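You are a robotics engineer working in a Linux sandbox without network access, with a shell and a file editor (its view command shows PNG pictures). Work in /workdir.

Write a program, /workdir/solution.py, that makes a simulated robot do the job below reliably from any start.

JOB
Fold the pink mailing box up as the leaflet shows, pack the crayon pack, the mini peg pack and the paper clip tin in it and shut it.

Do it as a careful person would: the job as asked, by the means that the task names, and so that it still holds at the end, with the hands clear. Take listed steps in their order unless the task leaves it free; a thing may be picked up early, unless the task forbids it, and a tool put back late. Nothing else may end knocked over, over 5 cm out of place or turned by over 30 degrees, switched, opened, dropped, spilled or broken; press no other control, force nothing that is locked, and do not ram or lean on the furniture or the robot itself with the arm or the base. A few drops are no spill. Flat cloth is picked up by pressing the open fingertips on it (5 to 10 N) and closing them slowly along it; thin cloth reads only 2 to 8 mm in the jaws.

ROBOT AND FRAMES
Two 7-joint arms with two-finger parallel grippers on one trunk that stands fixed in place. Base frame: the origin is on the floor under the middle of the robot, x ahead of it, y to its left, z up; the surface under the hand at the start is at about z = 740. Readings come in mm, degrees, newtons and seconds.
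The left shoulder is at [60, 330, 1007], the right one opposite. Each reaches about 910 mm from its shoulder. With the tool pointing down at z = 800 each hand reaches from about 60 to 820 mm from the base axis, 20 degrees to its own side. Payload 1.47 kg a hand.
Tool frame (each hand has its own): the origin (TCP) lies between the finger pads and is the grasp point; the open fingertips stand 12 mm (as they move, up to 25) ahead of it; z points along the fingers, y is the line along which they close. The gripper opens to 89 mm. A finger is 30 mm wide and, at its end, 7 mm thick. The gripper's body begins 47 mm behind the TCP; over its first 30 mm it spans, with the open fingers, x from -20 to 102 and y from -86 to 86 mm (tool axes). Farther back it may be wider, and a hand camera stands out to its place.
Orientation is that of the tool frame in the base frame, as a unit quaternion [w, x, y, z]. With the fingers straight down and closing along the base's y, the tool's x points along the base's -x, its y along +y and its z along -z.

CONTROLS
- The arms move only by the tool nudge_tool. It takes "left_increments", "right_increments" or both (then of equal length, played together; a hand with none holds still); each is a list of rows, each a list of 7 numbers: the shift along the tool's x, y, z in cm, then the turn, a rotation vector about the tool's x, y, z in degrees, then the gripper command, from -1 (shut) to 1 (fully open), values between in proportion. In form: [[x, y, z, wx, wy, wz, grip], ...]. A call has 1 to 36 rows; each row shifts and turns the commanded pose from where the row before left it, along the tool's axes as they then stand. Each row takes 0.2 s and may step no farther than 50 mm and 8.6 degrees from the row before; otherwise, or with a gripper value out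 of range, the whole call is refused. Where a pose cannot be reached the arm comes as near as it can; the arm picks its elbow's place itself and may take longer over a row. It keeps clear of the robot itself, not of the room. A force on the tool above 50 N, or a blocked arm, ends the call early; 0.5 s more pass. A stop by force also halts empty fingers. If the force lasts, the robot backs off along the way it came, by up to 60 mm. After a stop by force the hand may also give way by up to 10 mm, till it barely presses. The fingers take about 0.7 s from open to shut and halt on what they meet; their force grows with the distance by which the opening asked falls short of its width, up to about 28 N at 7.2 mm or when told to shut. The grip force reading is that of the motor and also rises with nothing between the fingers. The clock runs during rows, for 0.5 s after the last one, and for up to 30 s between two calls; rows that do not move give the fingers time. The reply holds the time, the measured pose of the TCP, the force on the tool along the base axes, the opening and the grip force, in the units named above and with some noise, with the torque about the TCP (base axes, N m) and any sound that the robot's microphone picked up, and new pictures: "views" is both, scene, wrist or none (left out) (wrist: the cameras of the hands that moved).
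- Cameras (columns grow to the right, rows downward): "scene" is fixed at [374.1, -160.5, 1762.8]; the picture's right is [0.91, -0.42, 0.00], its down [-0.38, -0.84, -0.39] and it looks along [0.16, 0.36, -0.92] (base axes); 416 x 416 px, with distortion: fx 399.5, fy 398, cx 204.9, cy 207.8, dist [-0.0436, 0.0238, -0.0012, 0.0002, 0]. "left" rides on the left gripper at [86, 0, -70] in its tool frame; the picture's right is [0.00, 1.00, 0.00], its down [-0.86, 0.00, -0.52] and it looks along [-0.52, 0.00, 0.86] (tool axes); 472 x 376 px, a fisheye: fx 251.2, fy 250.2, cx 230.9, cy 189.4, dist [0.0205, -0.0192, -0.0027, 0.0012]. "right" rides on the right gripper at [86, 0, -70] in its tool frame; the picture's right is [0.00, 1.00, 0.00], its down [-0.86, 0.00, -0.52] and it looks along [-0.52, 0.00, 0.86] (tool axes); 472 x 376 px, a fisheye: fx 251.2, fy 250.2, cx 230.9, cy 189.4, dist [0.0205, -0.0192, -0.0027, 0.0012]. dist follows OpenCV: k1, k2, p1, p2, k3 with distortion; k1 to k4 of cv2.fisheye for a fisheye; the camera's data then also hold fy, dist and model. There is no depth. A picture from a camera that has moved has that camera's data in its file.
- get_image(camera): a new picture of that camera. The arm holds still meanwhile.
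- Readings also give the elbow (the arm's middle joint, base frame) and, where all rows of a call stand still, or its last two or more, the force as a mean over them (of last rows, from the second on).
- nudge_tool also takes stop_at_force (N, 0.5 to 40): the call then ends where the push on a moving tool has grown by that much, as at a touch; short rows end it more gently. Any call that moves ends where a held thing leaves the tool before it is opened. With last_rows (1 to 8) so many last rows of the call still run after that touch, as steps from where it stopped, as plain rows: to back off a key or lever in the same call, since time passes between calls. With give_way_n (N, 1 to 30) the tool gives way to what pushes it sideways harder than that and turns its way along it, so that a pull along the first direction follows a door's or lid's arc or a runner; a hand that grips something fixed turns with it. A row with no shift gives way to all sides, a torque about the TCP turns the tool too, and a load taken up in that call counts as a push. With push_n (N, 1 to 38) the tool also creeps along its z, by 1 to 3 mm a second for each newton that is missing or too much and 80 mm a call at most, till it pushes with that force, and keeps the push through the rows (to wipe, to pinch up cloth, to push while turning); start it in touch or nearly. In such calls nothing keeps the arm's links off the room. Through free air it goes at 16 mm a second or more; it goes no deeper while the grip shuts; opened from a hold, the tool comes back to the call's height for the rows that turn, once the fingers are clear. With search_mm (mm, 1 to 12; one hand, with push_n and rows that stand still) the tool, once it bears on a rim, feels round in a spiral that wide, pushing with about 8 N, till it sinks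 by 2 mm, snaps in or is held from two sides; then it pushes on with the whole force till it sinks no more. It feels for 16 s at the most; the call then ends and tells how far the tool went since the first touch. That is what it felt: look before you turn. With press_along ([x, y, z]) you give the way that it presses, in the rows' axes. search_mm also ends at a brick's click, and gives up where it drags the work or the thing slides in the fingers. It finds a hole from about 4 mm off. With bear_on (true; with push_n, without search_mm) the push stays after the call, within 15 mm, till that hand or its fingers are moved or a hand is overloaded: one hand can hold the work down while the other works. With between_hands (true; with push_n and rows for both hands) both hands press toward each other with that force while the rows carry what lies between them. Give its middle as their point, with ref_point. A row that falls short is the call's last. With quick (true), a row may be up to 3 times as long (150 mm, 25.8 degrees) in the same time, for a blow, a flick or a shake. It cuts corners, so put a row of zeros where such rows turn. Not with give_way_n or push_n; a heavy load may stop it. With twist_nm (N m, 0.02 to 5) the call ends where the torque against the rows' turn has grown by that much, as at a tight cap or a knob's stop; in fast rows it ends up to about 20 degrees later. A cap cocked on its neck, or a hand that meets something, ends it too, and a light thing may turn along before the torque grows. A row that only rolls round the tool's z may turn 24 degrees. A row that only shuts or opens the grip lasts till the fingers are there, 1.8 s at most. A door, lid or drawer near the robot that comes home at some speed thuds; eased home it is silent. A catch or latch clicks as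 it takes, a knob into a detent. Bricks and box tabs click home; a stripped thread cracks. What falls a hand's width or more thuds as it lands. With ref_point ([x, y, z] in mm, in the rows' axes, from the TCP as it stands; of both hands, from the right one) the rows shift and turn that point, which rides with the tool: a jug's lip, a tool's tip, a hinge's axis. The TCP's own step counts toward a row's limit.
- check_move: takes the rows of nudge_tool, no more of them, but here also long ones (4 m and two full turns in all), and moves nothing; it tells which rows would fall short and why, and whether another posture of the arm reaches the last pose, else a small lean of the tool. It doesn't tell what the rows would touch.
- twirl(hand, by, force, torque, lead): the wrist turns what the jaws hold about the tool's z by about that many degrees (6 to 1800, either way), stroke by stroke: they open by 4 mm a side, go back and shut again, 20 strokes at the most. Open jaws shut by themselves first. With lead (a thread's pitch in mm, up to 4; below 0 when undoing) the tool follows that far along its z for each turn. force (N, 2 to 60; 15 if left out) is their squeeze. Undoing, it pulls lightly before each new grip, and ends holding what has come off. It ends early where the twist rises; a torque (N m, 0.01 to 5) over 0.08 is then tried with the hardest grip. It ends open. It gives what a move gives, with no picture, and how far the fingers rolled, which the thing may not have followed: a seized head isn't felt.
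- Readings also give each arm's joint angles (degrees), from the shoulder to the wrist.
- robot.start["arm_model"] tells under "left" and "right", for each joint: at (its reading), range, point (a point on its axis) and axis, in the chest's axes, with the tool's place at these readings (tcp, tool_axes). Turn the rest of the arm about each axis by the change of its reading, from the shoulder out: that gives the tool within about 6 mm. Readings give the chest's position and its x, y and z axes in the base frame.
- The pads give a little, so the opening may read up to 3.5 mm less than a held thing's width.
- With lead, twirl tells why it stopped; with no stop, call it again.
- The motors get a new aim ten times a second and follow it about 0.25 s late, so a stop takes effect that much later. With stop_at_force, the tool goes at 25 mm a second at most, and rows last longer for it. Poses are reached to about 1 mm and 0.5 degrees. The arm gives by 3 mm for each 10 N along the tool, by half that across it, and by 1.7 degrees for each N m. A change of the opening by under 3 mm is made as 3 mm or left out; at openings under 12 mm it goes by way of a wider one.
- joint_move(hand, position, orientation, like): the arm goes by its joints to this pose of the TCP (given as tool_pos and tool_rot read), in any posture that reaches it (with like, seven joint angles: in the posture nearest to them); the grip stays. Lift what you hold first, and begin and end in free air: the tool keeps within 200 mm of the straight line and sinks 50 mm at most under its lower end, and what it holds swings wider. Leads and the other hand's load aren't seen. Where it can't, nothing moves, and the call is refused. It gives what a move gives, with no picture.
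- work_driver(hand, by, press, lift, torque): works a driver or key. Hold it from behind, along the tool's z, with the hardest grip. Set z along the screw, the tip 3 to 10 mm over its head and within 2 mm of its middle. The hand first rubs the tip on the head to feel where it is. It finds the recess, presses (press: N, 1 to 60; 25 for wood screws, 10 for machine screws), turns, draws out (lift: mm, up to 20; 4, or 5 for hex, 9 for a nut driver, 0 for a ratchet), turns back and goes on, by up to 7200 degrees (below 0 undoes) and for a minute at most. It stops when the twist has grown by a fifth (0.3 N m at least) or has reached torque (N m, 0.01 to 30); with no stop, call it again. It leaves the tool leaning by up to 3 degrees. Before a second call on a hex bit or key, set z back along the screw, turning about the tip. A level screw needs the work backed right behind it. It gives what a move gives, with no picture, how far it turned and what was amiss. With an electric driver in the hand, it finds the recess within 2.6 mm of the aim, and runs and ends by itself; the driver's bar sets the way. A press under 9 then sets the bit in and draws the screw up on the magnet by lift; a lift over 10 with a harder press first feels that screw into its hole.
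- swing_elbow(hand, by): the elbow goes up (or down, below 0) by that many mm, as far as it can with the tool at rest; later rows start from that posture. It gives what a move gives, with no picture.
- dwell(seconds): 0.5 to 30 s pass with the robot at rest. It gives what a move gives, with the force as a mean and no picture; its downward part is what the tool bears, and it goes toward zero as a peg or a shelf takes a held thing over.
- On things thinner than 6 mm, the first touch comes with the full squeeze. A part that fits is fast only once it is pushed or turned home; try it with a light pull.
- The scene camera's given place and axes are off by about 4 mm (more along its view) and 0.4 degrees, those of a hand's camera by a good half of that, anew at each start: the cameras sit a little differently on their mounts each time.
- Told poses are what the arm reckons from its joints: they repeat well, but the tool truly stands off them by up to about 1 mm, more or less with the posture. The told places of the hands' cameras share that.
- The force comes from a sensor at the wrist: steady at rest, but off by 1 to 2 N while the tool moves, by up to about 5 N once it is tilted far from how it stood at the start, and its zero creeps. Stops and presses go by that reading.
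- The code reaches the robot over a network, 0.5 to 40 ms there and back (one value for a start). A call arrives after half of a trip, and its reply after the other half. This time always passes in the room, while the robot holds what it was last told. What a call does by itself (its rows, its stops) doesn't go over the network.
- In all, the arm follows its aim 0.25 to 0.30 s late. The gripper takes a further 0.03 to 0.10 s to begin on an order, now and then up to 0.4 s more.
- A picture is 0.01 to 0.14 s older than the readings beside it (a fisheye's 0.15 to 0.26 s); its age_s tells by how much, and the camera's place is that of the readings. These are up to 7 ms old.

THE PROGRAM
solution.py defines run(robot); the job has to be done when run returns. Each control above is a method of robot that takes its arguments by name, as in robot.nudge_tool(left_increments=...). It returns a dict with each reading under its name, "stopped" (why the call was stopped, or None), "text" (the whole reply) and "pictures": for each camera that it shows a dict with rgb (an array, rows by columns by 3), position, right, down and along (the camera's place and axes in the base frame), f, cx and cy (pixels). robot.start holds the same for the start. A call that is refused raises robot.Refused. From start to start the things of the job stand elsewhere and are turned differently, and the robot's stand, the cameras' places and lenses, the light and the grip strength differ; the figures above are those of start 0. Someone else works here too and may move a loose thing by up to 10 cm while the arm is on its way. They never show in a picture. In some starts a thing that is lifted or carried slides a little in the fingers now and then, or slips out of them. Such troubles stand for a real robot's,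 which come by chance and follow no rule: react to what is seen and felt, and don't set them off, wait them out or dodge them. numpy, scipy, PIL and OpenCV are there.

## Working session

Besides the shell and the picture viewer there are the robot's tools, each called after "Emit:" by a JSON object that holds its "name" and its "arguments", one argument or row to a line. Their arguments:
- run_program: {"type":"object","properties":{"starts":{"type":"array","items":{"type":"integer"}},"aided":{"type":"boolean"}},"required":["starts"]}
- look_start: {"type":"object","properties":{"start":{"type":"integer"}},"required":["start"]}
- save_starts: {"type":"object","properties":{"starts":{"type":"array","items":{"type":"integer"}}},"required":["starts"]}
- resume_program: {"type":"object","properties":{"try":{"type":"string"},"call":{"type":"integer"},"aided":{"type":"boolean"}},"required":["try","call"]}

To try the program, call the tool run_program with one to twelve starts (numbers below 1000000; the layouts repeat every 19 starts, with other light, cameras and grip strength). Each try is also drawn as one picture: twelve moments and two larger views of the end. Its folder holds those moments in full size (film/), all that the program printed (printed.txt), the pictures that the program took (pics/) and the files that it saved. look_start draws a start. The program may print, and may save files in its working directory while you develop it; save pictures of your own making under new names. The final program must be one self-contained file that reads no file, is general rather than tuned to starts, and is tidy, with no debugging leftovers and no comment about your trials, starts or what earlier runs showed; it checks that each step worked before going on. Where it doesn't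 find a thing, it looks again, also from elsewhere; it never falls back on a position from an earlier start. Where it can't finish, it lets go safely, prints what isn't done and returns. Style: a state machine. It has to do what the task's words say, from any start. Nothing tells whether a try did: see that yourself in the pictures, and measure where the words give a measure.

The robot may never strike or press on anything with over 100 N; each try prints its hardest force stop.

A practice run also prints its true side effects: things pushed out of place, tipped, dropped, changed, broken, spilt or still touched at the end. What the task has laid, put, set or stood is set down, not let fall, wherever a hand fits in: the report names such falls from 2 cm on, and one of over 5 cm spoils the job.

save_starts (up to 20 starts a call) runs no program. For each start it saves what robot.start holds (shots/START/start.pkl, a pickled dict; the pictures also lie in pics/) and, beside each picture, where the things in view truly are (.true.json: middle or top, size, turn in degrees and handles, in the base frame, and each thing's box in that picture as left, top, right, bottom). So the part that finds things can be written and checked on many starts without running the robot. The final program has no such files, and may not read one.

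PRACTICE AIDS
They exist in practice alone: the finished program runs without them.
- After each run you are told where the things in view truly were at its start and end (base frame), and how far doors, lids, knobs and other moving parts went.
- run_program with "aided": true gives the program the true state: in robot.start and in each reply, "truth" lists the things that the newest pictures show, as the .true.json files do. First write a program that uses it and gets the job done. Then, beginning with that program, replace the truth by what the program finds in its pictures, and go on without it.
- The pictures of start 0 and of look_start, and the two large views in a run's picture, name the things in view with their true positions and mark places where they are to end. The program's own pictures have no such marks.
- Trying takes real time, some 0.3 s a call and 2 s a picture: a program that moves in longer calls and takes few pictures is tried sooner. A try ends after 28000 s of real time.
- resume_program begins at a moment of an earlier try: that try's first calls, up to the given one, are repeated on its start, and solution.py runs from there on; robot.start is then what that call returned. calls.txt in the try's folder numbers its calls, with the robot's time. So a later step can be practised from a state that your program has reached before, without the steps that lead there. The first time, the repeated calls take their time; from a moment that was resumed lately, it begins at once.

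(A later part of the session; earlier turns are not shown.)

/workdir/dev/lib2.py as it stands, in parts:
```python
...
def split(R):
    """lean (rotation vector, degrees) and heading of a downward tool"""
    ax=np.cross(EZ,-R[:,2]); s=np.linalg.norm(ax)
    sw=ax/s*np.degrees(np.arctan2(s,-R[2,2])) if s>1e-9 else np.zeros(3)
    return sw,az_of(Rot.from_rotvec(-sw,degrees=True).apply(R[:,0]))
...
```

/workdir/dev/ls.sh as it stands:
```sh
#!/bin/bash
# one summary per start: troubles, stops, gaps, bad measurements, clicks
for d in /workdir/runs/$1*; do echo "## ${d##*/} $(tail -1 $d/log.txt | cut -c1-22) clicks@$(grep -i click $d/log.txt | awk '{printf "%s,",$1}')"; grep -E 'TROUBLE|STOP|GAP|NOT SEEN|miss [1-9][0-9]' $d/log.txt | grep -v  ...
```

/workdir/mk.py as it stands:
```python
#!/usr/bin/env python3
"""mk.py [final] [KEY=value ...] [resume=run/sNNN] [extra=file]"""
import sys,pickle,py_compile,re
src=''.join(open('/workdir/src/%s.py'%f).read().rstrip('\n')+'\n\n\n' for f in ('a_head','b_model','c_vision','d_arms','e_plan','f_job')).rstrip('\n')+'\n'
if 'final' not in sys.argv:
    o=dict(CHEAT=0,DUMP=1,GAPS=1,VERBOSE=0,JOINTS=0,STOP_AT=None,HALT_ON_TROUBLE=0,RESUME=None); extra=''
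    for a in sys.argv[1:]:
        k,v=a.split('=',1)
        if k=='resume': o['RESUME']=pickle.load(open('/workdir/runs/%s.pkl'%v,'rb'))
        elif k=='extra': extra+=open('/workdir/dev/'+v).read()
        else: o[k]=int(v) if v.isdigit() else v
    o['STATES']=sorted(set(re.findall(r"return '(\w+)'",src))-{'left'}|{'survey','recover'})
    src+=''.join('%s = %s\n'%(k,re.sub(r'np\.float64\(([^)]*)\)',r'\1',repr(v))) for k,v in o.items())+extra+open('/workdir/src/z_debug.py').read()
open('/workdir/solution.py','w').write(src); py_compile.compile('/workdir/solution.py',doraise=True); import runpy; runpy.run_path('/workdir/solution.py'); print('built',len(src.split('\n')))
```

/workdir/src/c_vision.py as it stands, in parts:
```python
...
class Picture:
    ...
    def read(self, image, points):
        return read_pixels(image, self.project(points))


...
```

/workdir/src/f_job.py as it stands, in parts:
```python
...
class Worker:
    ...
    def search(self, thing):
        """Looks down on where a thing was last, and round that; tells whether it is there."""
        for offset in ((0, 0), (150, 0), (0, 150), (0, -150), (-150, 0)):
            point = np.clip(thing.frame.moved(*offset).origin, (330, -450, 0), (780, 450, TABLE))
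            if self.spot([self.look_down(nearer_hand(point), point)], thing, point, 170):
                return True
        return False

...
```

Emit:
{"name": "run_program", "arguments": {
  "starts": [37,38,46,48,63,39,60,61],
  "aided": true
}}

```text
start 37: the program ran to its end; ended at 880 s after 406 calls; force stops 0; side effects: none; picture: runs/081_start37/film.png
truly, at the start (base frame, mm): pink mailing box middle [606.0, 52.0, 741.0], turned 12.0 degrees; crayon pack middle [566.0, -215.0, 748.0], turned -56.0 degrees; pink mailing box inside top [606.0, 54.0, 743.0], turned 12.0 degrees; mini peg pack middle [466.0, 426.0, 748.0], turned -162.0 degrees; paper clip tin middle [442.0, -239.0, 748.0], turned -152.0 degrees; pink mailing box left lid wing middle [468.0, 211.0, 741.0], turned to 0.0 degrees (shut 90.0, open 0.0); pink mailing box lid middle [569.0, 229.0, 741.0], turned to -0.0 degrees (shut 90.0, open 0.0); pink mailing box lid flap middle [551.0, 311.0, 741.0], turned to 0.0 degrees (shut 90.0, open 0.0); pink mailing box left back ear middle [476.0, 119.0, 741.0], turned to 0.0 degrees (shut 90.0, open 0.0); pink mailing box back wall middle [587.0, 143.0, 741.0], turned to -0.0 degrees (shut 90.0, open 0.0); pink mailing box right lid wing middle [667.0, 253.0, 741.0], turned to 0.0 degrees (shut 90.0, open 0.0); pink mailing box left side middle [495.0, 28.0, 741.0], turned to -0.0 degrees (shut 90.0, open 0.0); pink mailing box right back ear middle [698.0, 166.0, 741.0], turned to 0.0 degrees (shut 90.0, open 0.0); pink mailing box left front ear middle [515.0, -62.0, 741.0], turned to -0.0 degrees (shut 90.0, open 0.0); pink mailing box right side middle [717.0, 75.0, 741.0], turned to -0.0 degrees (shut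 90.0, open 0.0); pink mailing box inner wall middle [638.0, -97.0, 741.0], turned to -0.0 degrees (shut 90.0, open 0.0)
truly, at the end (base frame, mm): pink mailing box middle [473.0, -53.0, 741.0], turned -2.0 degrees; pink mailing box wall top middle [471.0, -116.0, 795.0], turned to 78.7 degrees (shut 90.0, open 0.0); pink mailing box front wall middle [471.0, -119.0, 768.0], turned to 89.6 degrees (shut 90.0, open 0.0); pink mailing box inner wall middle [471.0, -112.0, 770.0], turned to 100.4 degrees (shut 90.0, open 0.0); pink mailing box lid flap middle [472.0, -108.0, 768.0], turned to 85.4 degrees (shut 90.0, open 0.0); pink mailing box right front ear middle [528.0, -118.0, 768.0], turned to 89.6 degrees (shut 90.0, open 0.0); pink mailing box lid middle [474.0, -46.0, 792.0], turned to 94.4 degrees (shut 90.0, open 0.0); pink mailing box left side middle [387.0, -50.0, 768.0], turned to 90.8 degrees (shut 90.0, open 0.0); pink mailing box right lid wing middle [554.0, -51.0, 772.0], turned to 93.7 degrees (shut 90.0, open 0.0); pink mailing box right side middle [560.0, -56.0, 768.0], turned to 90.5 degrees (shut 90.0, open 0.0); pink mailing box back wall middle [476.0, 15.0, 768.0], turned to 87.8 degrees (shut 90.0, open 0.0); pink mailing box right back ear middle [533.0, 9.0, 768.0], turned to 89.5 degrees (shut 90.0, open 0.0)
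truly, parts that move: pink mailing box left lid wing turns from 90 (shut) to 0 (open) degrees: 0 at the start, 0 to 167.9 on the way, 97.8 at the end; pink mailing box lid turns from 90 (shut) to 0 (open) degrees: -0 at the start, -0.4 to 94.4 on the way, 94.4 at the end; pink mailing box lid flap turns from 90 (shut) to 0 (open) degrees: 0 at the start, 0 to 106.9 on the way, 85.4 at the end; pink mailing box left back ear turns from 90 (shut) to 0 (open) degrees: 0 at the start, -3.6 to 157.3 on the way, 89.5 at the end; pink mailing box back wall turns from 90 (shut) to 0 (open) degrees: -0 at the start, -1.5 to 90.5 on the way, 87.8 at the end; pink mailing box right lid wing turns from 90 (shut) to 0 (open) degrees: 0 at the start, 0 to 160.7 on the way, 93.7 at the end; pink mailing box left side turns from 90 (shut) to 0 (open) degrees: -0 at the start, -0 to 136.4 on the way, 90.8 at the end; pink mailing box right back ear turns from 90 (shut) to 0 (open) degrees: 0 at the start, -2.2 to 157 on the way, 89.5 at the end
The box is folded, packed and shut.
406 END finish t=880 S+=90 S-=91 FE+=90 FE-=90 BE+=90 BE-=90 W+=94 W-=98 F=85 L=94 BW=88 FW=90 WT=79 IW=100

start 38: the program ran to its end; ended at 851 s after 395 calls; force stops 0; side effects: none; picture: runs/081_start38/film.png
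truly, at the start (base frame, mm): pink mailing box middle [472.0, 255.0, 741.0], turned 63.0 degrees; crayon pack middle [613.0, -31.0, 748.0], turned -136.0 degrees; pink mailing box inside top [471.0, 256.0, 743.0], turned 63.0 degrees; mini peg pack middle [613.0, 440.0, 748.0], turned -38.0 degrees; paper clip tin middle [534.0, -144.0, 748.0], turned -92.0 degrees; pink mailing box back wall middle [389.0, 297.0, 741.0], turned to -0.0 degrees (shut 90.0, open 0.0); pink mailing box right back ear middle [441.0, 398.0, 741.0], turned to 0.0 degrees (shut 90.0, open 0.0); pink mailing box right side middle [523.0, 356.0, 741.0], turned to -0.0 degrees (shut 90.0, open 0.0); pink mailing box lid middle [310.0, 337.0, 741.0], turned to -0.0 degrees (shut 90.0, open 0.0); pink mailing box right lid wing middle [353.0, 429.0, 741.0], turned to 0.0 degrees (shut 90.0, open 0.0); pink mailing box left back ear middle [339.0, 196.0, 741.0], turned to 0.0 degrees (shut 90.0, open 0.0); pink mailing box left side middle [421.0, 154.0, 741.0], turned to -0.0 degrees (shut 90.0, open 0.0); pink mailing box front wall middle [556.0, 213.0, 741.0], turned to -0.0 degrees (shut 90.0, open 0.0); pink mailing box right front ear middle [606.0, 314.0, 741.0], turned to -0.0 degrees (shut 90.0, open 0.0); pink mailing box left lid wing middle [262.0, 247.0, 741.0], turned to 0.0 degrees (shut 90.0, open 0.0); pink mailing box wall top middle [582.0, 200.0, 741.0], turned to -0.0 degrees (shut 90.0, open 0.0)
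truly, at the end (base frame, mm): pink mailing box middle [480.0, -52.0, 741.0], turned -2.0 degrees; pink mailing box wall top middle [478.0, -115.0, 795.0], turned to 77.7 degrees (shut 90.0, open 0.0); pink mailing box front wall middle [478.0, -118.0, 768.0], turned to 89.6 degrees (shut 90.0, open 0.0); pink mailing box inner wall middle [478.0, -111.0, 770.0], turned to 101.3 degrees (shut 90.0, open 0.0); pink mailing box lid flap middle [479.0, -107.0, 768.0], turned to 85.7 degrees (shut 90.0, open 0.0); pink mailing box right front ear middle [536.0, -117.0, 768.0], turned to 89.6 degrees (shut 90.0, open 0.0); pink mailing box lid middle [480.0, -45.0, 792.0], turned to 94.1 degrees (shut 90.0, open 0.0); pink mailing box left side middle [394.0, -49.0, 768.0], turned to 90.7 degrees (shut 90.0, open 0.0); pink mailing box right lid wing middle [561.0, -49.0, 773.0], turned to 92.5 degrees (shut 90.0, open 0.0); pink mailing box right side middle [567.0, -54.0, 768.0], turned to 89.6 degrees (shut 90.0, open 0.0); pink mailing box back wall middle [482.0, 16.0, 768.0], turned to 87.7 degrees (shut 90.0, open 0.0); pink mailing box right back ear middle [539.0, 10.0, 768.0], turned to 89.8 degrees (shut 90.0, open 0.0)
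truly, parts that move: pink mailing box back wall turns from 90 (shut) to 0 (open) degrees: -0 at the start, -1.2 to 90.5 on the way, 87.7 at the end; pink mailing box right back ear turns from 90 (shut) to 0 (open) degrees: 0 at the start, -2 to 156.4 on the way, 89.8 at the end; pink mailing box right side turns from 90 (shut) to 0 (open) degrees: -0 at the start, -0 to 135.4 on the way, 89.6 at the end; pink mailing box lid turns from 90 (shut) to 0 (open) degrees: -0 at the start, -0.3 to 94.1 on the way, 94.1 at the end; pink mailing box right lid wing turns from 90 (shut) to 0 (open) degrees: 0 at the start, 0 to 159.1 on the way, 92.5 at the end; pink mailing box left back ear turns from 90 (shut) to 0 (open) degrees: 0 at the start, -1.5 to 158 on the way, 89.5 at the end; pink mailing box left side turns from 90 (shut) to 0 (open) degrees: -0 at the start, -0 to 135 on the way, 90.7 at the end; pink mailing box front wall turns from 90 (shut) to 0 (open) degrees: -0 at the start, -0.1 to 90.9 on the way, 89.6 at the end
The box is folded, packed and shut.
395 END finish t=851 S+=90 S-=91 FE+=90 FE-=90 BE+=90 BE-=90 W+=92 W-=92 F=86 L=94 BW=88 FW=90 WT=78 IW=101

start 46: the program ran to its end; ended at 964 s after 445 calls; force stops 0; side effects: none; picture: runs/081_start46/film.png
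truly, at the start (base frame, mm): pink mailing box middle [583.0, -61.0, 741.0], turned 114.0 degrees; crayon pack middle [815.0, -297.0, 748.0], turned 144.0 degrees; pink mailing box inside top [582.0, -61.0, 743.0], turned 114.0 degrees; mini peg pack middle [651.0, 208.0, 748.0], turned -75.0 degrees; paper clip tin middle [710.0, -253.0, 748.0], turned 119.0 degrees; pink mailing box right back ear middle [453.0, 4.0, 741.0], turned to 0.0 degrees (shut 90.0, open 0.0); pink mailing box right side middle [537.0, 43.0, 741.0], turned to -0.0 degrees (shut 90.0, open 0.0); pink mailing box right lid wing middle [374.0, -44.0, 741.0], turned to 0.0 degrees (shut 90.0, open 0.0); pink mailing box right front ear middle [621.0, 81.0, 741.0], turned to -0.0 degrees (shut 90.0, open 0.0); pink mailing box left lid wing middle [457.0, -229.0, 741.0], turned to 0.0 degrees (shut 90.0, open 0.0); pink mailing box back wall middle [498.0, -99.0, 741.0], turned to -0.0 degrees (shut 90.0, open 0.0); pink mailing box lid flap middle [342.0, -169.0, 741.0], turned to 0.0 degrees (shut 90.0, open 0.0); pink mailing box lid middle [418.0, -135.0, 741.0], turned to -0.0 degrees (shut 90.0, open 0.0); pink mailing box left back ear middle [546.0, -202.0, 741.0], turned to 0.0 degrees (shut 90.0, open 0.0); pink mailing box front wall middle [668.0, -22.0, 741.0], turned to -0.0 degrees (shut 90.0, open 0.0); pink mailing box wall top middle [696.0, -10.0, 741.0], turned to -0.0 degrees (shut 90.0, open 0.0)
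truly, at the end (base frame, mm): pink mailing box middle [508.0, -58.0, 741.0], turned 0.0 degrees; pink mailing box wall top middle [508.0, -121.0, 795.0], turned to 78.1 degrees (shut 90.0, open 0.0); pink mailing box front wall middle [508.0, -124.0, 768.0], turned to 89.6 degrees (shut 90.0, open 0.0); pink mailing box inner wall middle [508.0, -117.0, 770.0], turned to 101.0 degrees (shut 90.0, open 0.0); pink mailing box lid flap middle [508.0, -113.0, 769.0], turned to 86.0 degrees (shut 90.0, open 0.0); pink mailing box right front ear middle [565.0, -121.0, 768.0], turned to 89.6 degrees (shut 90.0, open 0.0); pink mailing box left side middle [422.0, -58.0, 768.0], turned to 90.3 degrees (shut 90.0, open 0.0); pink mailing box lid middle [508.0, -51.0, 793.0], turned to 93.8 degrees (shut 90.0, open 0.0); pink mailing box right lid wing middle [589.0, -52.0, 773.0], turned to 91.9 degrees (shut 90.0, open 0.0); pink mailing box right side middle [594.0, -57.0, 768.0], turned to 90.9 degrees (shut 90.0, open 0.0); pink mailing box back wall middle [507.0, 10.0, 768.0], turned to 87.7 degrees (shut 90.0, open 0.0); pink mailing box right back ear middle [564.0, 6.0, 768.0], turned to 89.5 degrees (shut 90.0, open 0.0)
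truly, parts that move: pink mailing box right back ear turns from 90 (shut) to 0 (open) degrees: 0 at the start, -6.5 to 157.1 on the way, 89.5 at the end; pink mailing box right side turns from 90 (shut) to 0 (open) degrees: -0 at the start, -0 to 137.8 on the way, 90.9 at the end; pink mailing box right lid wing turns from 90 (shut) to 0 (open) degrees: 0 at the start, 0 to 158 on the way, 91.9 at the end; pink mailing box right front ear turns from 90 (shut) to 0 (open) degrees: -0 at the start, -6.5 to 147.8 on the way, 89.6 at the end; pink mailing box left lid wing turns from 90 (shut) to 0 (open) degrees: 0 at the start, 0 to 160.6 on the way, 93.3 at the end; pink mailing box back wall turns from 90 (shut) to 0 (open) degrees: -0 at the start, -1.4 to 90.5 on the way, 87.7 at the end; pink mailing box lid flap turns from 90 (shut) to 0 (open) degrees: 0 at the start, 0 to 109.7 on the way, 86 at the end; pink mailing box lid turns from 90 (shut) to 0 (open) degrees: -0 at the start, -0.4 to 93.8 on the way, 93.8 at the end
Could not pack the things: stopped in row 9 (left hand): the held thing left the tool; the commanded pose is now the measured one.
The box is folded, packed and shut.
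445 END finish t=964 S+=91 S-=90 FE+=90 FE-=90 BE+=90 BE-=90 W+=92 W-=93 F=86 L=94 BW=88 FW=90 WT=78 IW=101

start 48: the program ran to its end; ended at 896 s after 423 calls; force stops 0; side effects: none; picture: runs/081_start48/film.png
truly, at the start (base frame, mm): pink mailing box middle [453.0, -26.0, 741.0], turned -148.0 degrees; crayon pack middle [502.0, -369.0, 748.0], turned 1.0 degrees; pink mailing box inside top [454.0, -27.0, 743.0], turned -148.0 degrees; mini peg pack middle [571.0, 352.0, 748.0], turned 95.0 degrees; paper clip tin middle [641.0, -339.0, 748.0], turned 34.0 degrees; pink mailing box left front ear middle [501.0, 112.0, 741.0], turned to -0.0 degrees (shut 90.0, open 0.0); pink mailing box left side middle [549.0, 34.0, 741.0], turned to -0.0 degrees (shut 90.0, open 0.0); pink mailing box front wall middle [404.0, 53.0, 741.0], turned to -0.0 degrees (shut 90.0, open 0.0); pink mailing box wall top middle [388.0, 79.0, 741.0], turned to -0.0 degrees (shut 90.0, open 0.0); pink mailing box inner wall middle [373.0, 104.0, 741.0], turned to -0.0 degrees (shut 90.0, open 0.0); pink mailing box right lid wing middle [464.0, -236.0, 741.0], turned to 0.0 degrees (shut 90.0, open 0.0); pink mailing box left back ear middle [598.0, -45.0, 741.0], turned to 0.0 degrees (shut 90.0, open 0.0); pink mailing box right back ear middle [406.0, -164.0, 741.0], turned to 0.0 degrees (shut 90.0, open 0.0); box leaflet middle [779.0, 76.0, 873.0], turned -74.0 degrees; pink mailing box right front ear middle [308.0, -7.0, 741.0], turned to -0.0 degrees (shut 90.0, open 0.0); pink mailing box back wall middle [502.0, -105.0, 741.0], turned to -0.0 degrees (shut 90.0, open 0.0)
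truly, at the end (base frame, mm): pink mailing box middle [448.0, -59.0, 741.0], turned -4.0 degrees; pink mailing box wall top middle [444.0, -123.0, 795.0], turned to 78.8 degrees (shut 90.0, open 0.0); pink mailing box front wall middle [444.0, -126.0, 768.0], turned to 89.6 degrees (shut 90.0, open 0.0); pink mailing box inner wall middle [444.0, -119.0, 770.0], turned to 100.3 degrees (shut 90.0, open 0.0); pink mailing box lid flap middle [445.0, -114.0, 770.0], turned to 86.3 degrees (shut 90.0, open 0.0); pink mailing box right front ear middle [501.0, -126.0, 768.0], turned to 89.6 degrees (shut 90.0, open 0.0); pink mailing box lid middle [449.0, -52.0, 793.0], turned to 93.5 degrees (shut 90.0, open 0.0); pink mailing box right lid wing middle [529.0, -60.0, 773.0], turned to 93.7 degrees (shut 90.0, open 0.0); pink mailing box right side middle [534.0, -65.0, 768.0], turned to 90.8 degrees (shut 90.0, open 0.0); pink mailing box left lid wing middle [366.0, -49.0, 773.0], turned to 89.2 degrees (shut 90.0, open 0.0); pink mailing box left side middle [362.0, -54.0, 768.0], turned to 89.5 degrees (shut 90.0, open 0.0); pink mailing box back wall middle [453.0, 8.0, 768.0], turned to 87.7 degrees (shut 90.0, open 0.0); pink mailing box right back ear middle [509.0, 1.0, 768.0], turned to 89.5 degrees (shut 90.0, open 0.0)
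truly, parts that move: pink mailing box left front ear turns from 90 (shut) to 0 (open) degrees: -0 at the start, -3.9 to 148.7 on the way, 89.6 at the end; pink mailing box left side turns from 90 (shut) to 0 (open) degrees: -0 at the start, -0 to 136.5 on the way, 89.5 at the end; pink mailing box front wall turns from 90 (shut) to 0 (open) degrees: -0 at the start, -0.1 to 91 on the way, 89.6 at the end; pink mailing box wall top turns from 90 (shut) to 0 (open) degrees: -0 at the start, -0 to 81 on the way, 78.8 at the end; pink mailing box inner wall turns from 90 (shut) to 0 (open) degrees: -0 at the start, -0 to 138.8 on the way, 100.3 at the end; pink mailing box right lid wing turns from 90 (shut) to 0 (open) degrees: 0 at the start, 0 to 161.5 on the way, 93.7 at the end; pink mailing box left back ear turns from 90 (shut) to 0 (open) degrees: 0 at the start, -3.9 to 157.5 on the way, 89.7 at the end; pink mailing box right back ear turns from 90 (shut) to 0 (open) degrees: 0 at the start, -8.6 to 157.2 on the way, 89.5 at the end
Could not roll the front wall over and lock it: the front wall stands at 49 degrees.
The box is folded, packed and shut.
423 END finish t=896 S+=91 S-=90 FE+=90 FE-=90 BE+=90 BE-=90 W+=94 W-=89 F=86 L=94 BW=88 FW=90 WT=79 IW=100

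start 63: the program ran to its end; ended at 913 s after 413 calls; force stops 0; side effects: none; picture: runs/081_start63/film.png
truly, at the start (base frame, mm): pink mailing box middle [471.0, 188.0, 741.0], turned 137.0 degrees; crayon pack middle [665.0, -104.0, 748.0], turned 10.0 degrees; pink mailing box inside top [470.0, 187.0, 743.0], turned 137.0 degrees; mini peg pack middle [512.0, 443.0, 748.0], turned 64.0 degrees; paper clip tin middle [594.0, -291.0, 748.0], turned -118.0 degrees; pink mailing box right side middle [389.0, 266.0, 741.0], turned to -0.0 degrees (shut 90.0, open 0.0); pink mailing box right front ear middle [452.0, 333.0, 741.0], turned to -0.0 degrees (shut 90.0, open 0.0); pink mailing box front wall middle [535.0, 256.0, 741.0], turned to -0.0 degrees (shut 90.0, open 0.0); pink mailing box wall top middle [555.0, 278.0, 741.0], turned to -0.0 degrees (shut 90.0, open 0.0); pink mailing box left lid wing middle [419.0, -16.0, 741.0], turned to 0.0 degrees (shut 90.0, open 0.0); pink mailing box right back ear middle [325.0, 198.0, 741.0], turned to 0.0 degrees (shut 90.0, open 0.0); pink mailing box inner wall middle [576.0, 300.0, 741.0], turned to -0.0 degrees (shut 90.0, open 0.0); pink mailing box lid flap middle [290.0, -5.0, 741.0], turned to 0.0 degrees (shut 90.0, open 0.0); pink mailing box back wall middle [407.0, 120.0, 741.0], turned to -0.0 degrees (shut 90.0, open 0.0); pink mailing box lid middle [347.0, 56.0, 741.0], turned to -0.0 degrees (shut 90.0, open 0.0); pink mailing box left back ear middle [490.0, 44.0, 741.0], turned to 0.0 degrees (shut 90.0, open 0.0)
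truly, at the end (base frame, mm): pink mailing box middle [480.0, -52.0, 741.0], turned -2.0 degrees; pink mailing box wall top middle [477.0, -116.0, 795.0], turned to 77.9 degrees (shut 90.0, open 0.0); pink mailing box front wall middle [477.0, -119.0, 768.0], turned to 89.6 degrees (shut 90.0, open 0.0); pink mailing box inner wall middle [477.0, -112.0, 770.0], turned to 101.1 degrees (shut 90.0, open 0.0); pink mailing box lid flap middle [478.0, -107.0, 771.0], turned to 86.9 degrees (shut 90.0, open 0.0); pink mailing box right front ear middle [535.0, -118.0, 768.0], turned to 89.6 degrees (shut 90.0, open 0.0); pink mailing box lid middle [480.0, -45.0, 794.0], turned to 92.9 degrees (shut 90.0, open 0.0); pink mailing box left lid wing middle [399.0, -45.0, 774.0], turned to 92.5 degrees (shut 90.0, open 0.0); pink mailing box left side middle [393.0, -49.0, 768.0], turned to 90.6 degrees (shut 90.0, open 0.0); pink mailing box right lid wing middle [561.0, -51.0, 774.0], turned to 92.9 degrees (shut 90.0, open 0.0); pink mailing box right side middle [566.0, -55.0, 768.0], turned to 89.4 degrees (shut 90.0, open 0.0); pink mailing box back wall middle [482.0, 15.0, 768.0], turned to 87.7 degrees (shut 90.0, open 0.0); pink mailing box right back ear middle [539.0, 9.0, 768.0], turned to 89.7 degrees (shut 90.0, open 0.0)
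truly, parts that move: pink mailing box right side turns from 90 (shut) to 0 (open) degrees: -0 at the start, -0 to 134.9 on the way, 89.4 at the end; pink mailing box right front ear turns from 90 (shut) to 0 (open) degrees: -0 at the start, -1.2 to 148.8 on the way, 89.6 at the end; pink mailing box front wall turns from 90 (shut) to 0 (open) degrees: -0 at the start, -0.1 to 90.9 on the way, 89.6 at the end; pink mailing box wall top turns from 90 (shut) to 0 (open) degrees: -0 at the start, -0.7 to 80.4 on the way, 77.9 at the end; pink mailing box left lid wing turns from 90 (shut) to 0 (open) degrees: 0 at the start, 0 to 158.3 on the way, 92.5 at the end; pink mailing box right back ear turns from 90 (shut) to 0 (open) degrees: 0 at the start, -1.2 to 156.3 on the way, 89.7 at the end; pink mailing box inner wall turns from 90 (shut) to 0 (open) degrees: -0 at the start, -0 to 140.6 on the way, 101.1 at the end; pink mailing box lid flap turns from 90 (shut) to 0 (open) degrees: 0 at the start, 0 to 108.5 on the way, 86.9 at the end
Could not bring the blank within reach: stopped in row 9 (right hand): the held thing left the tool; the commanded pose is now the measured one.
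The box is folded, packed and shut.
413 END finish t=913 S+=89 S-=91 FE+=90 FE-=90 BE+=90 BE-=90 W+=93 W-=92 F=87 L=93 BW=88 FW=90 WT=78 IW=101

start 39: the program ran to its end; ended at 855 s after 394 calls; force stops 0; side effects: none; picture: runs/081_start39/film.png
truly, at the start (base frame, mm): pink mailing box middle [503.0, 45.0, 741.0], turned 84.0 degrees; crayon pack middle [651.0, -227.0, 748.0], turned 111.0 degrees; pink mailing box inside top [501.0, 45.0, 743.0], turned 84.0 degrees; mini peg pack middle [633.0, 335.0, 748.0], turned -12.0 degrees; paper clip tin middle [834.0, -315.0, 748.0], turned -79.0 degrees; pink mailing box right back ear middle [423.0, 167.0, 741.0], turned to 0.0 degrees (shut 90.0, open 0.0); pink mailing box right side middle [515.0, 157.0, 741.0], turned to -0.0 degrees (shut 90.0, open 0.0); pink mailing box right lid wing middle [331.0, 166.0, 741.0], turned to 0.0 degrees (shut 90.0, open 0.0); pink mailing box back wall middle [410.0, 55.0, 741.0], turned to -0.0 degrees (shut 90.0, open 0.0); pink mailing box lid middle [323.0, 64.0, 741.0], turned to -0.0 degrees (shut 90.0, open 0.0); pink mailing box left back ear middle [399.0, -58.0, 741.0], turned to 0.0 degrees (shut 90.0, open 0.0); pink mailing box left side middle [491.0, -68.0, 741.0], turned to -0.0 degrees (shut 90.0, open 0.0); pink mailing box right front ear middle [607.0, 147.0, 741.0], turned to -0.0 degrees (shut 90.0, open 0.0); pink mailing box front wall middle [596.0, 35.0, 741.0], turned to -0.0 degrees (shut 90.0, open 0.0); pink mailing box left front ear middle [583.0, -77.0, 741.0], turned to -0.0 degrees (shut 90.0, open 0.0); pink mailing box lid flap middle [240.0, 73.0, 741.0], turned to -0.0 degrees (shut 90.0, open 0.0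)
truly, at the end (base frame, mm): pink mailing box middle [476.0, -54.0, 741.0], turned -1.0 degrees; pink mailing box wall top middle [475.0, -117.0, 795.0], turned to 78.9 degrees (shut 90.0, open 0.0); pink mailing box front wall middle [475.0, -121.0, 768.0], turned to 89.6 degrees (shut 90.0, open 0.0); pink mailing box inner wall middle [475.0, -114.0, 770.0], turned to 100.2 degrees (shut 90.0, open 0.0); pink mailing box lid flap middle [475.0, -109.0, 768.0], turned to 85.3 degrees (shut 90.0, open 0.0); pink mailing box right front ear middle [532.0, -118.0, 768.0], turned to 89.6 degrees (shut 90.0, open 0.0); pink mailing box lid middle [476.0, -47.0, 792.0], turned to 94.5 degrees (shut 90.0, open 0.0); pink mailing box left side middle [390.0, -53.0, 768.0], turned to 90.4 degrees (shut 90.0, open 0.0); pink mailing box right lid wing middle [557.0, -50.0, 772.0], turned to 92.0 degrees (shut 90.0, open 0.0); pink mailing box right side middle [562.0, -55.0, 768.0], turned to 90.4 degrees (shut 90.0, open 0.0); pink mailing box back wall middle [477.0, 14.0, 768.0], turned to 87.8 degrees (shut 90.0, open 0.0); pink mailing box right back ear middle [534.0, 9.0, 768.0], turned to 89.5 degrees (shut 90.0, open 0.0)
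truly, parts that move: pink mailing box right back ear turns from 90 (shut) to 0 (open) degrees: 0 at the start, -2.6 to 156.4 on the way, 89.5 at the end; pink mailing box right side turns from 90 (shut) to 0 (open) degrees: -0 at the start, -0 to 135.8 on the way, 90.4 at the end; pink mailing box right lid wing turns from 90 (shut) to 0 (open) degrees: 0 at the start, 0 to 158.2 on the way, 92 at the end; pink mailing box back wall turns from 90 (shut) to 0 (open) degrees: -0 at the start, -1.3 to 90.5 on the way, 87.8 at the end; pink mailing box lid turns from 90 (shut) to 0 (open) degrees: -0 at the start, -0.5 to 94.5 on the way, 94.5 at the end; pink mailing box left back ear turns from 90 (shut) to 0 (open) degrees: 0 at the start, -2.6 to 158.5 on the way, 89.5 at the end; pink mailing box left side turns from 90 (shut) to 0 (open) degrees: -0 at the start, -0 to 135.8 on the way, 90.4 at the end; pink mailing box right front ear turns from 90 (shut) to 0 (open) degrees: -0 at the start, -2.7 to 148 on the way, 89.6 at the end
Could not pack the things: the right hand meets nothing.
The box is folded, packed and shut.
394 END finish t=855 S+=90 S-=90 FE+=90 FE-=90 BE+=90 BE-=90 W+=92 W-=93 F=85 L=94 BW=88 FW=90 WT=79 IW=100

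start 60: the program ran to its end; ended at 858 s after 394 calls; force stops 0; side effects: none; picture: runs/081_start60/film.png
truly, at the start (base frame, mm): pink mailing box middle [575.0, -143.0, 741.0], turned 92.0 degrees; crayon pack middle [505.0, -380.0, 748.0], turned -167.0 degrees; pink mailing box inside top [573.0, -143.0, 743.0], turned 92.0 degrees; mini peg pack middle [512.0, 80.0, 748.0], turned 168.0 degrees; paper clip tin middle [637.0, -360.0, 748.0], turned 62.0 degrees; pink mailing box right side middle [571.0, -29.0, 741.0], turned to -0.0 degrees (shut 90.0, open 0.0); pink mailing box right back ear middle [478.0, -33.0, 741.0], turned to 0.0 degrees (shut 90.0, open 0.0); pink mailing box right front ear middle [663.0, -26.0, 741.0], turned to -0.0 degrees (shut 90.0, open 0.0); pink mailing box right lid wing middle [387.0, -48.0, 741.0], turned to 0.0 degrees (shut 90.0, open 0.0); pink mailing box back wall middle [482.0, -146.0, 741.0], turned to -0.0 degrees (shut 90.0, open 0.0); pink mailing box left back ear middle [486.0, -259.0, 741.0], turned to 0.0 degrees (shut 90.0, open 0.0); pink mailing box left lid wing middle [394.0, -251.0, 741.0], turned to 0.0 degrees (shut 90.0, open 0.0); pink mailing box lid middle [394.0, -149.0, 741.0], turned to -0.0 degrees (shut 90.0, open 0.0); pink mailing box front wall middle [668.0, -139.0, 741.0], turned to -0.0 degrees (shut 90.0, open 0.0); pink mailing box left side middle [579.0, -256.0, 741.0], turned to -0.0 degrees (shut 90.0, open 0.0); pink mailing box wall top middle [698.0, -138.0, 741.0], turned to -0.0 degrees (shut 90.0, open 0.0)
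truly, at the end (base frame, mm): pink mailing box middle [477.0, -51.0, 741.0], turned 0.0 degrees; pink mailing box wall top middle [477.0, -115.0, 795.0], turned to 78.6 degrees (shut 90.0, open 0.0); pink mailing box front wall middle [477.0, -118.0, 768.0], turned to 89.6 degrees (shut 90.0, open 0.0); pink mailing box inner wall middle [477.0, -111.0, 770.0], turned to 100.5 degrees (shut 90.0, open 0.0); pink mailing box lid flap middle [477.0, -106.0, 768.0], turned to 85.3 degrees (shut 90.0, open 0.0); pink mailing box right front ear middle [534.0, -115.0, 768.0], turned to 89.6 degrees (shut 90.0, open 0.0); pink mailing box lid middle [478.0, -44.0, 792.0], turned to 94.4 degrees (shut 90.0, open 0.0); pink mailing box left side middle [391.0, -51.0, 768.0], turned to 89.7 degrees (shut 90.0, open 0.0); pink mailing box right lid wing middle [558.0, -47.0, 772.0], turned to 93.2 degrees (shut 90.0, open 0.0); pink mailing box right side middle [564.0, -52.0, 768.0], turned to 90.9 degrees (shut 90.0, open 0.0); pink mailing box back wall middle [478.0, 16.0, 768.0], turned to 87.8 degrees (shut 90.0, open 0.0); pink mailing box right back ear middle [535.0, 12.0, 768.0], turned to 89.7 degrees (shut 90.0, open 0.0)
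truly, parts that move: pink mailing box right side turns from 90 (shut) to 0 (open) degrees: -0 at the start, -0 to 137.2 on the way, 90.9 at the end; pink mailing box right back ear turns from 90 (shut) to 0 (open) degrees: 0 at the start, -5.2 to 167.4 on the way, 89.7 at the end; pink mailing box right front ear turns from 90 (shut) to 0 (open) degrees: -0 at the start, -5.2 to 147.3 on the way, 89.6 at the end; pink mailing box right lid wing turns from 90 (shut) to 0 (open) degrees: 0 at the start, 0 to 159.8 on the way, 93.2 at the end; pink mailing box back wall turns from 90 (shut) to 0 (open) degrees: -0 at the start, -1.4 to 90.6 on the way, 87.8 at the end; pink mailing box left back ear turns from 90 (shut) to 0 (open) degrees: 0 at the start, -3.3 to 159.7 on the way, 89.8 at the end; pink mailing box left lid wing turns from 90 (shut) to 0 (open) degrees: 0 at the start, 0 to 159 on the way, 92.9 at the end; pink mailing box lid turns from 90 (shut) to 0 (open) degrees: -0 at the start, -0.3 to 94.4 on the way, 94.4 at the end
The box is folded, packed and shut.
394 END finish t=857 S+=91 S-=90 FE+=90 FE-=90 BE+=90 BE-=90 W+=93 W-=93 F=85 L=94 BW=88 FW=90 WT=79 IW=100

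start 61: the program ran to its end; ended at 833 s after 387 calls; force stops 0; side effects: none; picture: runs/081_start61/film.png
truly, at the start (base frame, mm): pink mailing box middle [529.0, 113.0, 741.0], turned 58.0 degrees; crayon pack middle [619.0, -254.0, 748.0], turned -44.0 degrees; pink mailing box inside top [527.0, 114.0, 743.0], turned 58.0 degrees; mini peg pack middle [781.0, 269.0, 748.0], turned -28.0 degrees; paper clip tin middle [505.0, -256.0, 748.0], turned 33.0 degrees; pink mailing box left front ear middle [548.0, -32.0, 741.0], turned to -0.0 degrees (shut 90.0, open 0.0); pink mailing box left side middle [469.0, 16.0, 741.0], turned to -0.0 degrees (shut 90.0, open 0.0); pink mailing box back wall middle [449.0, 162.0, 741.0], turned to -0.0 degrees (shut 90.0, open 0.0); pink mailing box lid middle [374.0, 208.0, 741.0], turned to -0.0 degrees (shut 90.0, open 0.0); pink mailing box left back ear middle [391.0, 65.0, 741.0], turned to 0.0 degrees (shut 90.0, open 0.0); pink mailing box right back ear middle [509.0, 258.0, 741.0], turned to 0.0 degrees (shut 90.0, open 0.0); pink mailing box right lid wing middle [425.0, 296.0, 741.0], turned to 0.0 degrees (shut 90.0, open 0.0); pink mailing box left lid wing middle [318.0, 123.0, 741.0], turned to 0.0 degrees (shut 90.0, open 0.0); pink mailing box lid flap middle [303.0, 251.0, 741.0], turned to 0.0 degrees (shut 90.0, open 0.0); pink mailing box right side middle [588.0, 209.0, 741.0], turned to -0.0 degrees (shut 90.0, open 0.0); pink mailing box front wall middle [608.0, 64.0, 741.0], turned to -0.0 degrees (shut 90.0, open 0.0)
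truly, at the end (base frame, mm): pink mailing box middle [480.0, -56.0, 741.0], turned -1.0 degrees; pink mailing box wall top middle [478.0, -119.0, 795.0], turned to 78.0 degrees (shut 90.0, open 0.0); pink mailing box front wall middle [478.0, -122.0, 768.0], turned to 89.6 degrees (shut 90.0, open 0.0); pink mailing box inner wall middle [478.0, -115.0, 770.0], turned to 101.1 degrees (shut 90.0, open 0.0); pink mailing box lid flap middle [478.0, -111.0, 771.0], turned to 86.7 degrees (shut 90.0, open 0.0); pink mailing box right front ear middle [535.0, -120.0, 768.0], turned to 89.6 degrees (shut 90.0, open 0.0); pink mailing box lid middle [480.0, -48.0, 794.0], turned to 93.1 degrees (shut 90.0, open 0.0); pink mailing box left lid wing middle [399.0, -49.0, 774.0], turned to 92.7 degrees (shut 90.0, open 0.0); pink mailing box left side middle [393.0, -53.0, 768.0], turned to 90.5 degrees (shut 90.0, open 0.0); pink mailing box right lid wing middle [561.0, -53.0, 774.0], turned to 92.4 degrees (shut 90.0, open 0.0); pink mailing box right side middle [566.0, -58.0, 768.0], turned to 90.4 degrees (shut 90.0, open 0.0); pink mailing box back wall middle [481.0, 12.0, 768.0], turned to 87.7 degrees (shut 90.0, open 0.0); pink mailing box right back ear middle [538.0, 7.0, 768.0], turned to 89.5 degrees (shut 90.0, open 0.0)
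truly, parts that move: pink mailing box left front ear turns from 90 (shut) to 0 (open) degrees: -0 at the start, -4.1 to 147.1 on the way, 89.6 at the end; pink mailing box left side turns from 90 (shut) to 0 (open) degrees: -0 at the start, -0 to 136.6 on the way, 90.5 at the end; pink mailing box back wall turns from 90 (shut) to 0 (open) degrees: -0 at the start, -1.4 to 90.5 on the way, 87.7 at the end; pink mailing box lid turns from 90 (shut) to 0 (open) degrees: -0 at the start, -0.4 to 93.1 on the way, 93.1 at the end; pink mailing box left back ear turns from 90 (shut) to 0 (open) degrees: 0 at the start, -4.1 to 157.9 on the way, 89.5 at the end; pink mailing box right back ear turns from 90 (shut) to 0 (open) degrees: 0 at the start, -1.8 to 157.2 on the way, 89.5 at the end; pink mailing box right lid wing turns from 90 (shut) to 0 (open) degrees: 0 at the start, 0 to 158.8 on the way, 92.4 at the end; pink mailing box left lid wing turns from 90 (shut) to 0 (open) degrees: 0 at the start, 0 to 159.2 on the way, 92.7 at the end
The box is folded, packed and shut.
387 END finish t=832 S+=90 S-=90 FE+=90 FE-=90 BE+=90 BE-=90 W+=92 W-=93 F=87 L=93 BW=88 FW=90 WT=78 IW=101
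```

```bash
cd /workdir && bash dev/ls.sh 081 4 | grep -v 'row 2 (right' | cut -c1-110; sed -n '/== raise_front/,/== fold_wings/p' runs/081_start48/log.txt | sed -E 's/ +/ /g' | cut -c1-135; ls runs/081_start48/s*.pkl | xargs -n1 basename | tr '\n' ' '
```

```text
## 081_start37 406 END finish t=880 S clicks@226,
## 081_start38 395 END finish t=851 S clicks@230,
## 081_start39 394 END finish t=855 S clicks@204,
324 TROUBLE pack the right hand meets nothing
## 081_start46 445 END finish t=964 S clicks@226,
342 STOP stopped in row 9 (left hand): the held thing left the tool; the comman
342 TROUBLE pack stopped in row 9 (left hand): the held thing left the tool; the commanded pose is now the mea
352 far mini p label 0.39 miss 46 up 40 err [-2.5 2. ] 2 in box [-206.9 172.4 8. ] tilt 0
## 081_start48 423 END finish t=896 S clicks@258,
217 TROUBLE lock_front the front wall stands at 49 degrees
## 081_start60 394 END finish t=857 S clicks@226,
## 081_start61 387 END finish t=832 S clicks@215,
325 look mini p label 0.54 miss 13 err [1.1 0.1] 0 in box [-317.6 255.8 8. ] tilt 0
## 081_start63 413 END finish t=913 S clicks@222,
66 STOP stopped in row 9 (right hand): the held thing left the tool; the comma
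66 TROUBLE drag_blank stopped in row 9 (right hand): the held thing left the tool; the commanded pose is now t
149 == raise_front t=344 S+=70 S-=68 FE+=86 FE-=86 BE+=92 BE-=92
159 m16 err [-0.5 -1.1 0.5] moved [2.2 1.1] -0.2 
166 m17 err [-0.9 -0.2 0.1] moved [1.7 2. ] -0.6 
170 scoop IW 7.5
181 m18 err [-0.4 -0.2 -0.5] moved [1.4 0.6] -0.2 FW 48/49 
181 == roll_front t=409 S+=82 S-=80 FE+=86 FE-=86 BE+=92 BE-=92 FW=49 WT=3 IW=19
196 == lock_front t=438 S+=92 S-=92 FE+=90 FE-=90 BE+=89 BE-=89 FW=91 WT=46 IW=127
201 r [65.9 38.2 44.7] off 6 F [ 5.3 -2.8 7.9] w 9.2 
203 r [66. 38.6 44.6] off 9 F [ 6.8 -3.5 13.6] w 9.2 
205 r [66.1 39. 44.4] off 13 F [ 8.7 -6.9 21.7] w 9.2 
207 r [67.2 40.4 36.7] off 10 F [6.7 0.8 9.4] w 10.9 
209 r [67.2 41. 33.4] off 10 F [ 5.9 1. 10.1] w 11.2 
210 l [ 51.3 -48.3 97.3] off 23 F [-0.5 -0.6 -0.1] w 0.0 
210 [23, 16, 26, 130, -10, 15, 148] reach 264 
217 m19 err [-0.1 0.2 -0.1] moved [6.1 2. ] -3.4 FE- 90/86 FW 49/52 WT 82/38 IW 98/75 
217 TROUBLE lock_front the front wall stands at 49 degrees
217 == recover t=476 S+=83 S-=83 FE+=86 FE-=86 BE+=90 BE-=90 FW=52 WT=38 IW=75
227 m20 err [-2.6 -0.8 -0.1] moved [ 4.9 -0.1] 0.1 FE- 92/86 FW 50/52 WT 25/38 IW 65/75 
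227 == roll_front t=489 S+=83 S-=83 FE+=86 FE-=86 BE+=90 BE-=90 FW=52 WT=38 IW=75
236 m21 err [-0.9 -0.3 -0.4] moved [4. 2.5] -0.1 FE+ 90/86 FE- 92/86 FW 51/52 WT 25/38 IW 65/75 
251 == lock_front t=536 S+=92 S-=92 FE+=90 FE-=90 BE+=92 BE-=92 FW=90 WT=57 IW=121
258 heard: click, click
266 m22 err [-0.2 -0. -0.3] moved [-0.3 1.6] 0.0 FW 89/90 
266 == fold_wings t=565 S+=91 S-=89 FE+=90 FE-=90 BE+=92 BE-=92 FW=90 WT=80 IW=100
s000.pkl s012.pkl s026.pkl s057.pkl s077.pkl s101.pkl s125.pkl s149.pkl s181.pkl s196.pkl s217.pkl s227.pkl s251.pkl s266.pkl s319.pkl s348.pkl s359.pkl s372.pkl s384.pkl s399.pkl s412.pkl s422.pkl 
```

```bash
cd /workdir && ./mk.py VERBOSE=1 HALT_ON_TROUBLE=1 STOP_AT=fold_wings resume=081_start48/s181; sed -n 197,212p runs/081_start48/calls.txt | cut -c1-150
```

```text
built 1927
197 439.6 s nudge_tool
198 441.9 s nudge_tool
199 444.0 s nudge_tool
200 446.1 s nudge_tool
201 447.4 s nudge_tool
202 449.0 s nudge_tool
203 450.4 s nudge_tool
204 451.9 s nudge_tool
205 453.3 s nudge_tool
206 454.8 s nudge_tool
207 456.2 s nudge_tool
208 457.7 s nudge_tool
209 459.1 s nudge_tool
210 460.4 s nudge_tool
211 462.0 s nudge_tool
212 464.1 s nudge_tool
```

Emit:
{"name": "resume_program", "arguments": {
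  "try": "081_start48",
  "call": 181,
  "aided": true
}}

```text
start 48: the program ran to its end; ended at 469 s after 32 calls; force stops 0; side effects: none; picture: runs/082_start48/film.png
truly, at the start (base frame, mm): pink mailing box middle [453.0, -26.0, 741.0], turned -148.0 degrees; crayon pack middle [502.0, -369.0, 748.0], turned 1.0 degrees; pink mailing box inside top [454.0, -27.0, 743.0], turned -148.0 degrees; mini peg pack middle [571.0, 352.0, 748.0], turned 95.0 degrees; paper clip tin middle [641.0, -339.0, 748.0], turned 34.0 degrees; pink mailing box left front ear middle [501.0, 112.0, 741.0], turned to -0.0 degrees (shut 90.0, open 0.0); pink mailing box left side middle [549.0, 34.0, 741.0], turned to -0.0 degrees (shut 90.0, open 0.0); pink mailing box front wall middle [404.0, 53.0, 741.0], turned to -0.0 degrees (shut 90.0, open 0.0); pink mailing box wall top middle [388.0, 79.0, 741.0], turned to -0.0 degrees (shut 90.0, open 0.0); pink mailing box inner wall middle [373.0, 104.0, 741.0], turned to -0.0 degrees (shut 90.0, open 0.0); pink mailing box right lid wing middle [464.0, -236.0, 741.0], turned to 0.0 degrees (shut 90.0, open 0.0); pink mailing box left back ear middle [598.0, -45.0, 741.0], turned to 0.0 degrees (shut 90.0, open 0.0); pink mailing box right back ear middle [406.0, -164.0, 741.0], turned to 0.0 degrees (shut 90.0, open 0.0); box leaflet middle [779.0, 76.0, 873.0], turned -74.0 degrees; pink mailing box right front ear middle [308.0, -7.0, 741.0], turned to -0.0 degrees (shut 90.0, open 0.0); pink mailing box back wall middle [502.0, -105.0, 741.0], turned to -0.0 degrees (shut 90.0, open 0.0)
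truly, at the end (base frame, mm): pink mailing box middle [440.0, -45.0, 742.0], turned 0.0 degrees; crayon pack middle [502.0, -369.0, 748.0], turned 1.0 degrees; pink mailing box inside top [440.0, -43.0, 743.0], turned 0.0 degrees; mini peg pack middle [571.0, 352.0, 748.0], turned 95.0 degrees; paper clip tin middle [641.0, -339.0, 748.0], turned 34.0 degrees; pink mailing box wall top middle [440.0, -109.0, 795.0], turned to 78.9 degrees (shut 90.0, open 0.0); pink mailing box right side middle [526.0, -45.0, 768.0], turned to 91.3 degrees (shut 90.0, open 0.0); pink mailing box right front ear middle [497.0, -108.0, 767.0], turned to 89.6 degrees (shut 90.0, open 0.0); pink mailing box inner wall middle [440.0, -105.0, 770.0], turned to 100.2 degrees (shut 90.0, open 0.0); pink mailing box front wall middle [440.0, -112.0, 768.0], turned to 89.6 degrees (shut 90.0, open 0.0); pink mailing box right back ear middle [497.0, 18.0, 767.0], turned to 89.8 degrees (shut 90.0, open 0.0); pink mailing box left front ear middle [382.0, -109.0, 769.0], turned to 89.6 degrees (shut 90.0, open 0.0); pink mailing box left back ear middle [382.0, 18.0, 769.0], turned to 90.4 degrees (shut 90.0, open 0.0); pink mailing box left side middle [353.0, -45.0, 768.0], turned to 88.8 degrees (shut 90.0, open 0.0); pink mailing box back wall middle [440.0, 48.0, 742.0], turned to -0.0 degrees (shut 90.0, open 0.0); pink mailing box lid flap middle [440.0, 220.0, 741.0], turned to -0.0 degrees (shut 90.0, open 0.0)
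truly, parts that move: pink mailing box left front ear turns from 90 (shut) to 0 (open) degrees: -0 at the start, -3.9 to 148.7 on the way, 89.6 at the end; pink mailing box left side turns from 90 (shut) to 0 (open) degrees: -0 at the start, -0 to 136.5 on the way, 88.8 at the end; pink mailing box front wall turns from 90 (shut) to 0 (open) degrees: -0 at the start, -0.1 to 91.2 on the way, 89.6 at the end; pink mailing box wall top turns from 90 (shut) to 0 (open) degrees: -0 at the start, -0 to 80.4 on the way, 78.9 at the end; pink mailing box inner wall turns from 90 (shut) to 0 (open) degrees: -0 at the start, -0 to 139 on the way, 100.2 at the end; pink mailing box right lid wing turns from 90 (shut) to 0 (open) degrees: 0 at the start, 0 to 0 on the way, 0 at the end; pink mailing box left back ear turns from 90 (shut) to 0 (open) degrees: 0 at the start, -3.9 to 157.5 on the way, 90.4 at the end; pink mailing box right back ear turns from 90 (shut) to 0 (open) degrees: 0 at the start, -8.6 to 157.2 on the way, 89.8 at the end
213 END fold_wings t=468 S+=91 S-=89 FE+=90 FE-=90 BE+=90 BE-=90 FW=90 WT=79 IW=100
```

```bash
cd /workdir && sed -E 's/ +/ /g; s/S\+.*FW/FW/' runs/082_start48/log.txt | cut -c1-110 | head -34; echo; for d in runs/08[01]*; do python3 - $d <<'E'
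import sys,re
L=open(sys.argv[1]+'/log.txt').read().split('\n')
i=[k for k,l in enumerate(L) if '== lock_front' in l][0]; c=[l for l in L if 'click' in l]
print(sys.argv[1][5:], re.search(r'FW.*',L[i]).group(0), int(c[0].split()[0])-int(L[i].split()[0]), end=' | ')
E
done
```

```text
181 == roll_front t=409 FW=49 WT=3 IW=19
182 r [175.6 27.8 56.4] off 1 F [0.4 1. 0.6] w 50.0 FW=49 WT=3 IW=19
183 r [58.3 28. 66.9] off 1 F [1.6 0.8 3.8] w 55.3 FW=91 WT=17 IW=76
184 l [-46.7 -2.9 46.8] off 14 F [-0.2 -0.6 0. ] w 0.0 FW=91 WT=17 IW=77
185 l [-67.9 -0.3 78.1] off 1 F [-0.5 -0.9 0. ] w 88.7 FW=91 WT=15 IW=79
186 l [-63.8 1.8 64. ] off 3 F [-0.7 0. 5. ] w 61.5 FW=90 WT=14 IW=80
187 r [55. 28.3 63. ] off 1 F [ 0.5 -0.2 3.5] w 46.8 FW=90 WT=15 IW=94
188 r [54.7 28.2 60.3] off 1 F [ 0.4 -0.4 3.4] w 44.0 FW=90 WT=14 IW=103
189 r [55. 28.2 57.2] off 1 F [0. 0.7 3.4] w 39.3 FW=89 WT=15 IW=114
190 r [55.3 28.4 55.2] off 2 F [-0.4 -0.3 3.4] w 34.3 FW=86 WT=14 IW=122
191 r [55.6 28.3 53. ] off 2 F [-1.7 -0.8 4.3] w 28.7 FW=88 WT=13 IW=131
192 STOP stopped in row 2 (right hand): the held thing left the tool; the comma
193 r [57.9 28.6 49.8] off 2 F [-1.8 -0.8 3.7] w 23.1 FW=90 WT=13 IW=139
194 r [60.9 28.8 48.8] off 2 F [-3.2 0. 4.8] w 20.7 FW=91 WT=19 IW=138
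195 r [65.2 28.9 48.2] off 3 F [-2.5 -0.6 5.8] w 18.0 FW=91 WT=27 IW=134
196 r [66.3 37.7 48.2] off 6 F [ 5. -3.5 14.2] w 16.3 FW=91 WT=36 IW=130
197 r [67.5 37.9 46.2] off 5 F [ 6.8 -0.8 10. ] w 12.4 FW=91 WT=48 IW=126
197 == lock_front t=438 FW=91 WT=48 IW=126
198 l [-63.2 1.2 109.5] off 4 F [-0.5 -0.4 -0.3] w 60.4 FW=90 WT=52 IW=124
199 l [ 54.5 -46.9 95.9] off 1 F [-0.4 -0.6 0.1] w 0.0 FW=90 WT=54 IW=122
200 l [ 55.7 -46.5 82.7] off 8 F [-0.8 -0.6 1.4] w 0.0 FW=90 WT=56 IW=122
201 l [ 56.4 -46.2 81.5] off 1 F [-4. -3.9 12.2] w 0.0 FW=90 WT=57 IW=121
202 r [66. 38.3 44.8] off 6 F [ 5.1 -2.5 7.6] w 9.5 FW=90 WT=58 IW=120
203 l [ 56.8 -45.9 81.1] off 1 F [-6.8 -5.4 20. ] w 0.0 FW=90 WT=60 IW=119
204 r [66.5 39.1 42.1] off 7 F [ 5.6 -0.8 8.1] w 9.5 FW=90 WT=64 IW=116
205 heard: click, click
205 l [ 56.8 -45.9 79.1] off 2 F [-9.1 -7.3 27.6] w 0.0 FW=90 WT=80 IW=100
206 l [ 53.6 -47.2 104.1] off 16 F [-0.3 -0.6 -0.1] w 0.0 FW=90 WT=80 IW=100
207 l [-49.2 -40. 134.5] off 1 F [-0.5 -0.4 0.1] w 0.0 FW=90 WT=80 IW=100
208 r [64.2 38.2 40.5] off 5 F [0.4 0.1 0.8] w 40.0 FW=90 WT=79 IW=100
209 l [-384.3 -7. 220.3] off 1 F [-0.4 -0.4 0.1] w 88.7 FW=90 WT=79 IW=100
210 r [ 61.5 -0.1 167.8] off 3 F [0.1 0.2 0.9] w 88.7 FW=90 WT=79 IW=100
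212 r [ 20.2 69.8 170.1] off 0 F [0.1 0.2 0.9] w 88.7 FW=90 WT=79 IW=100
213 m01 err [-0.4 0. -0.1] moved [1.4 0.8] -0.1 FW 89/90 

080_start26 FW=91 WT=50 IW=125 8 | 080_start28 FW=91 WT=46 IW=127 8 | 080_start30 FW=91 WT=46 IW=127 8 | 080_start31 FW=91 WT=46 IW=126 9 | 080_start33 FW=91 WT=48 IW=126 8 | 080_start34 FW=91 WT=46 IW=127 8 | 080_start35 FW=91 WT=48 IW=126 9 | 080_start36 FW=91 WT=45 IW=127 9 | 081_start37 FW=91 WT=47 IW=126 8 | 081_start38 FW=91 WT=46 IW=127 9 | 081_start39 FW=91 WT=45 IW=127 8 | 081_start46 FW=91 WT=44 IW=128 8 | 081_start48 FW=91 WT=46 IW=127 62 | 081_start60 FW=91 WT=46 IW=127 8 | 081_start61 FW=91 WT=49 IW=125 8 | 081_start63 FW=91 WT=47 IW=126 9 | 
```

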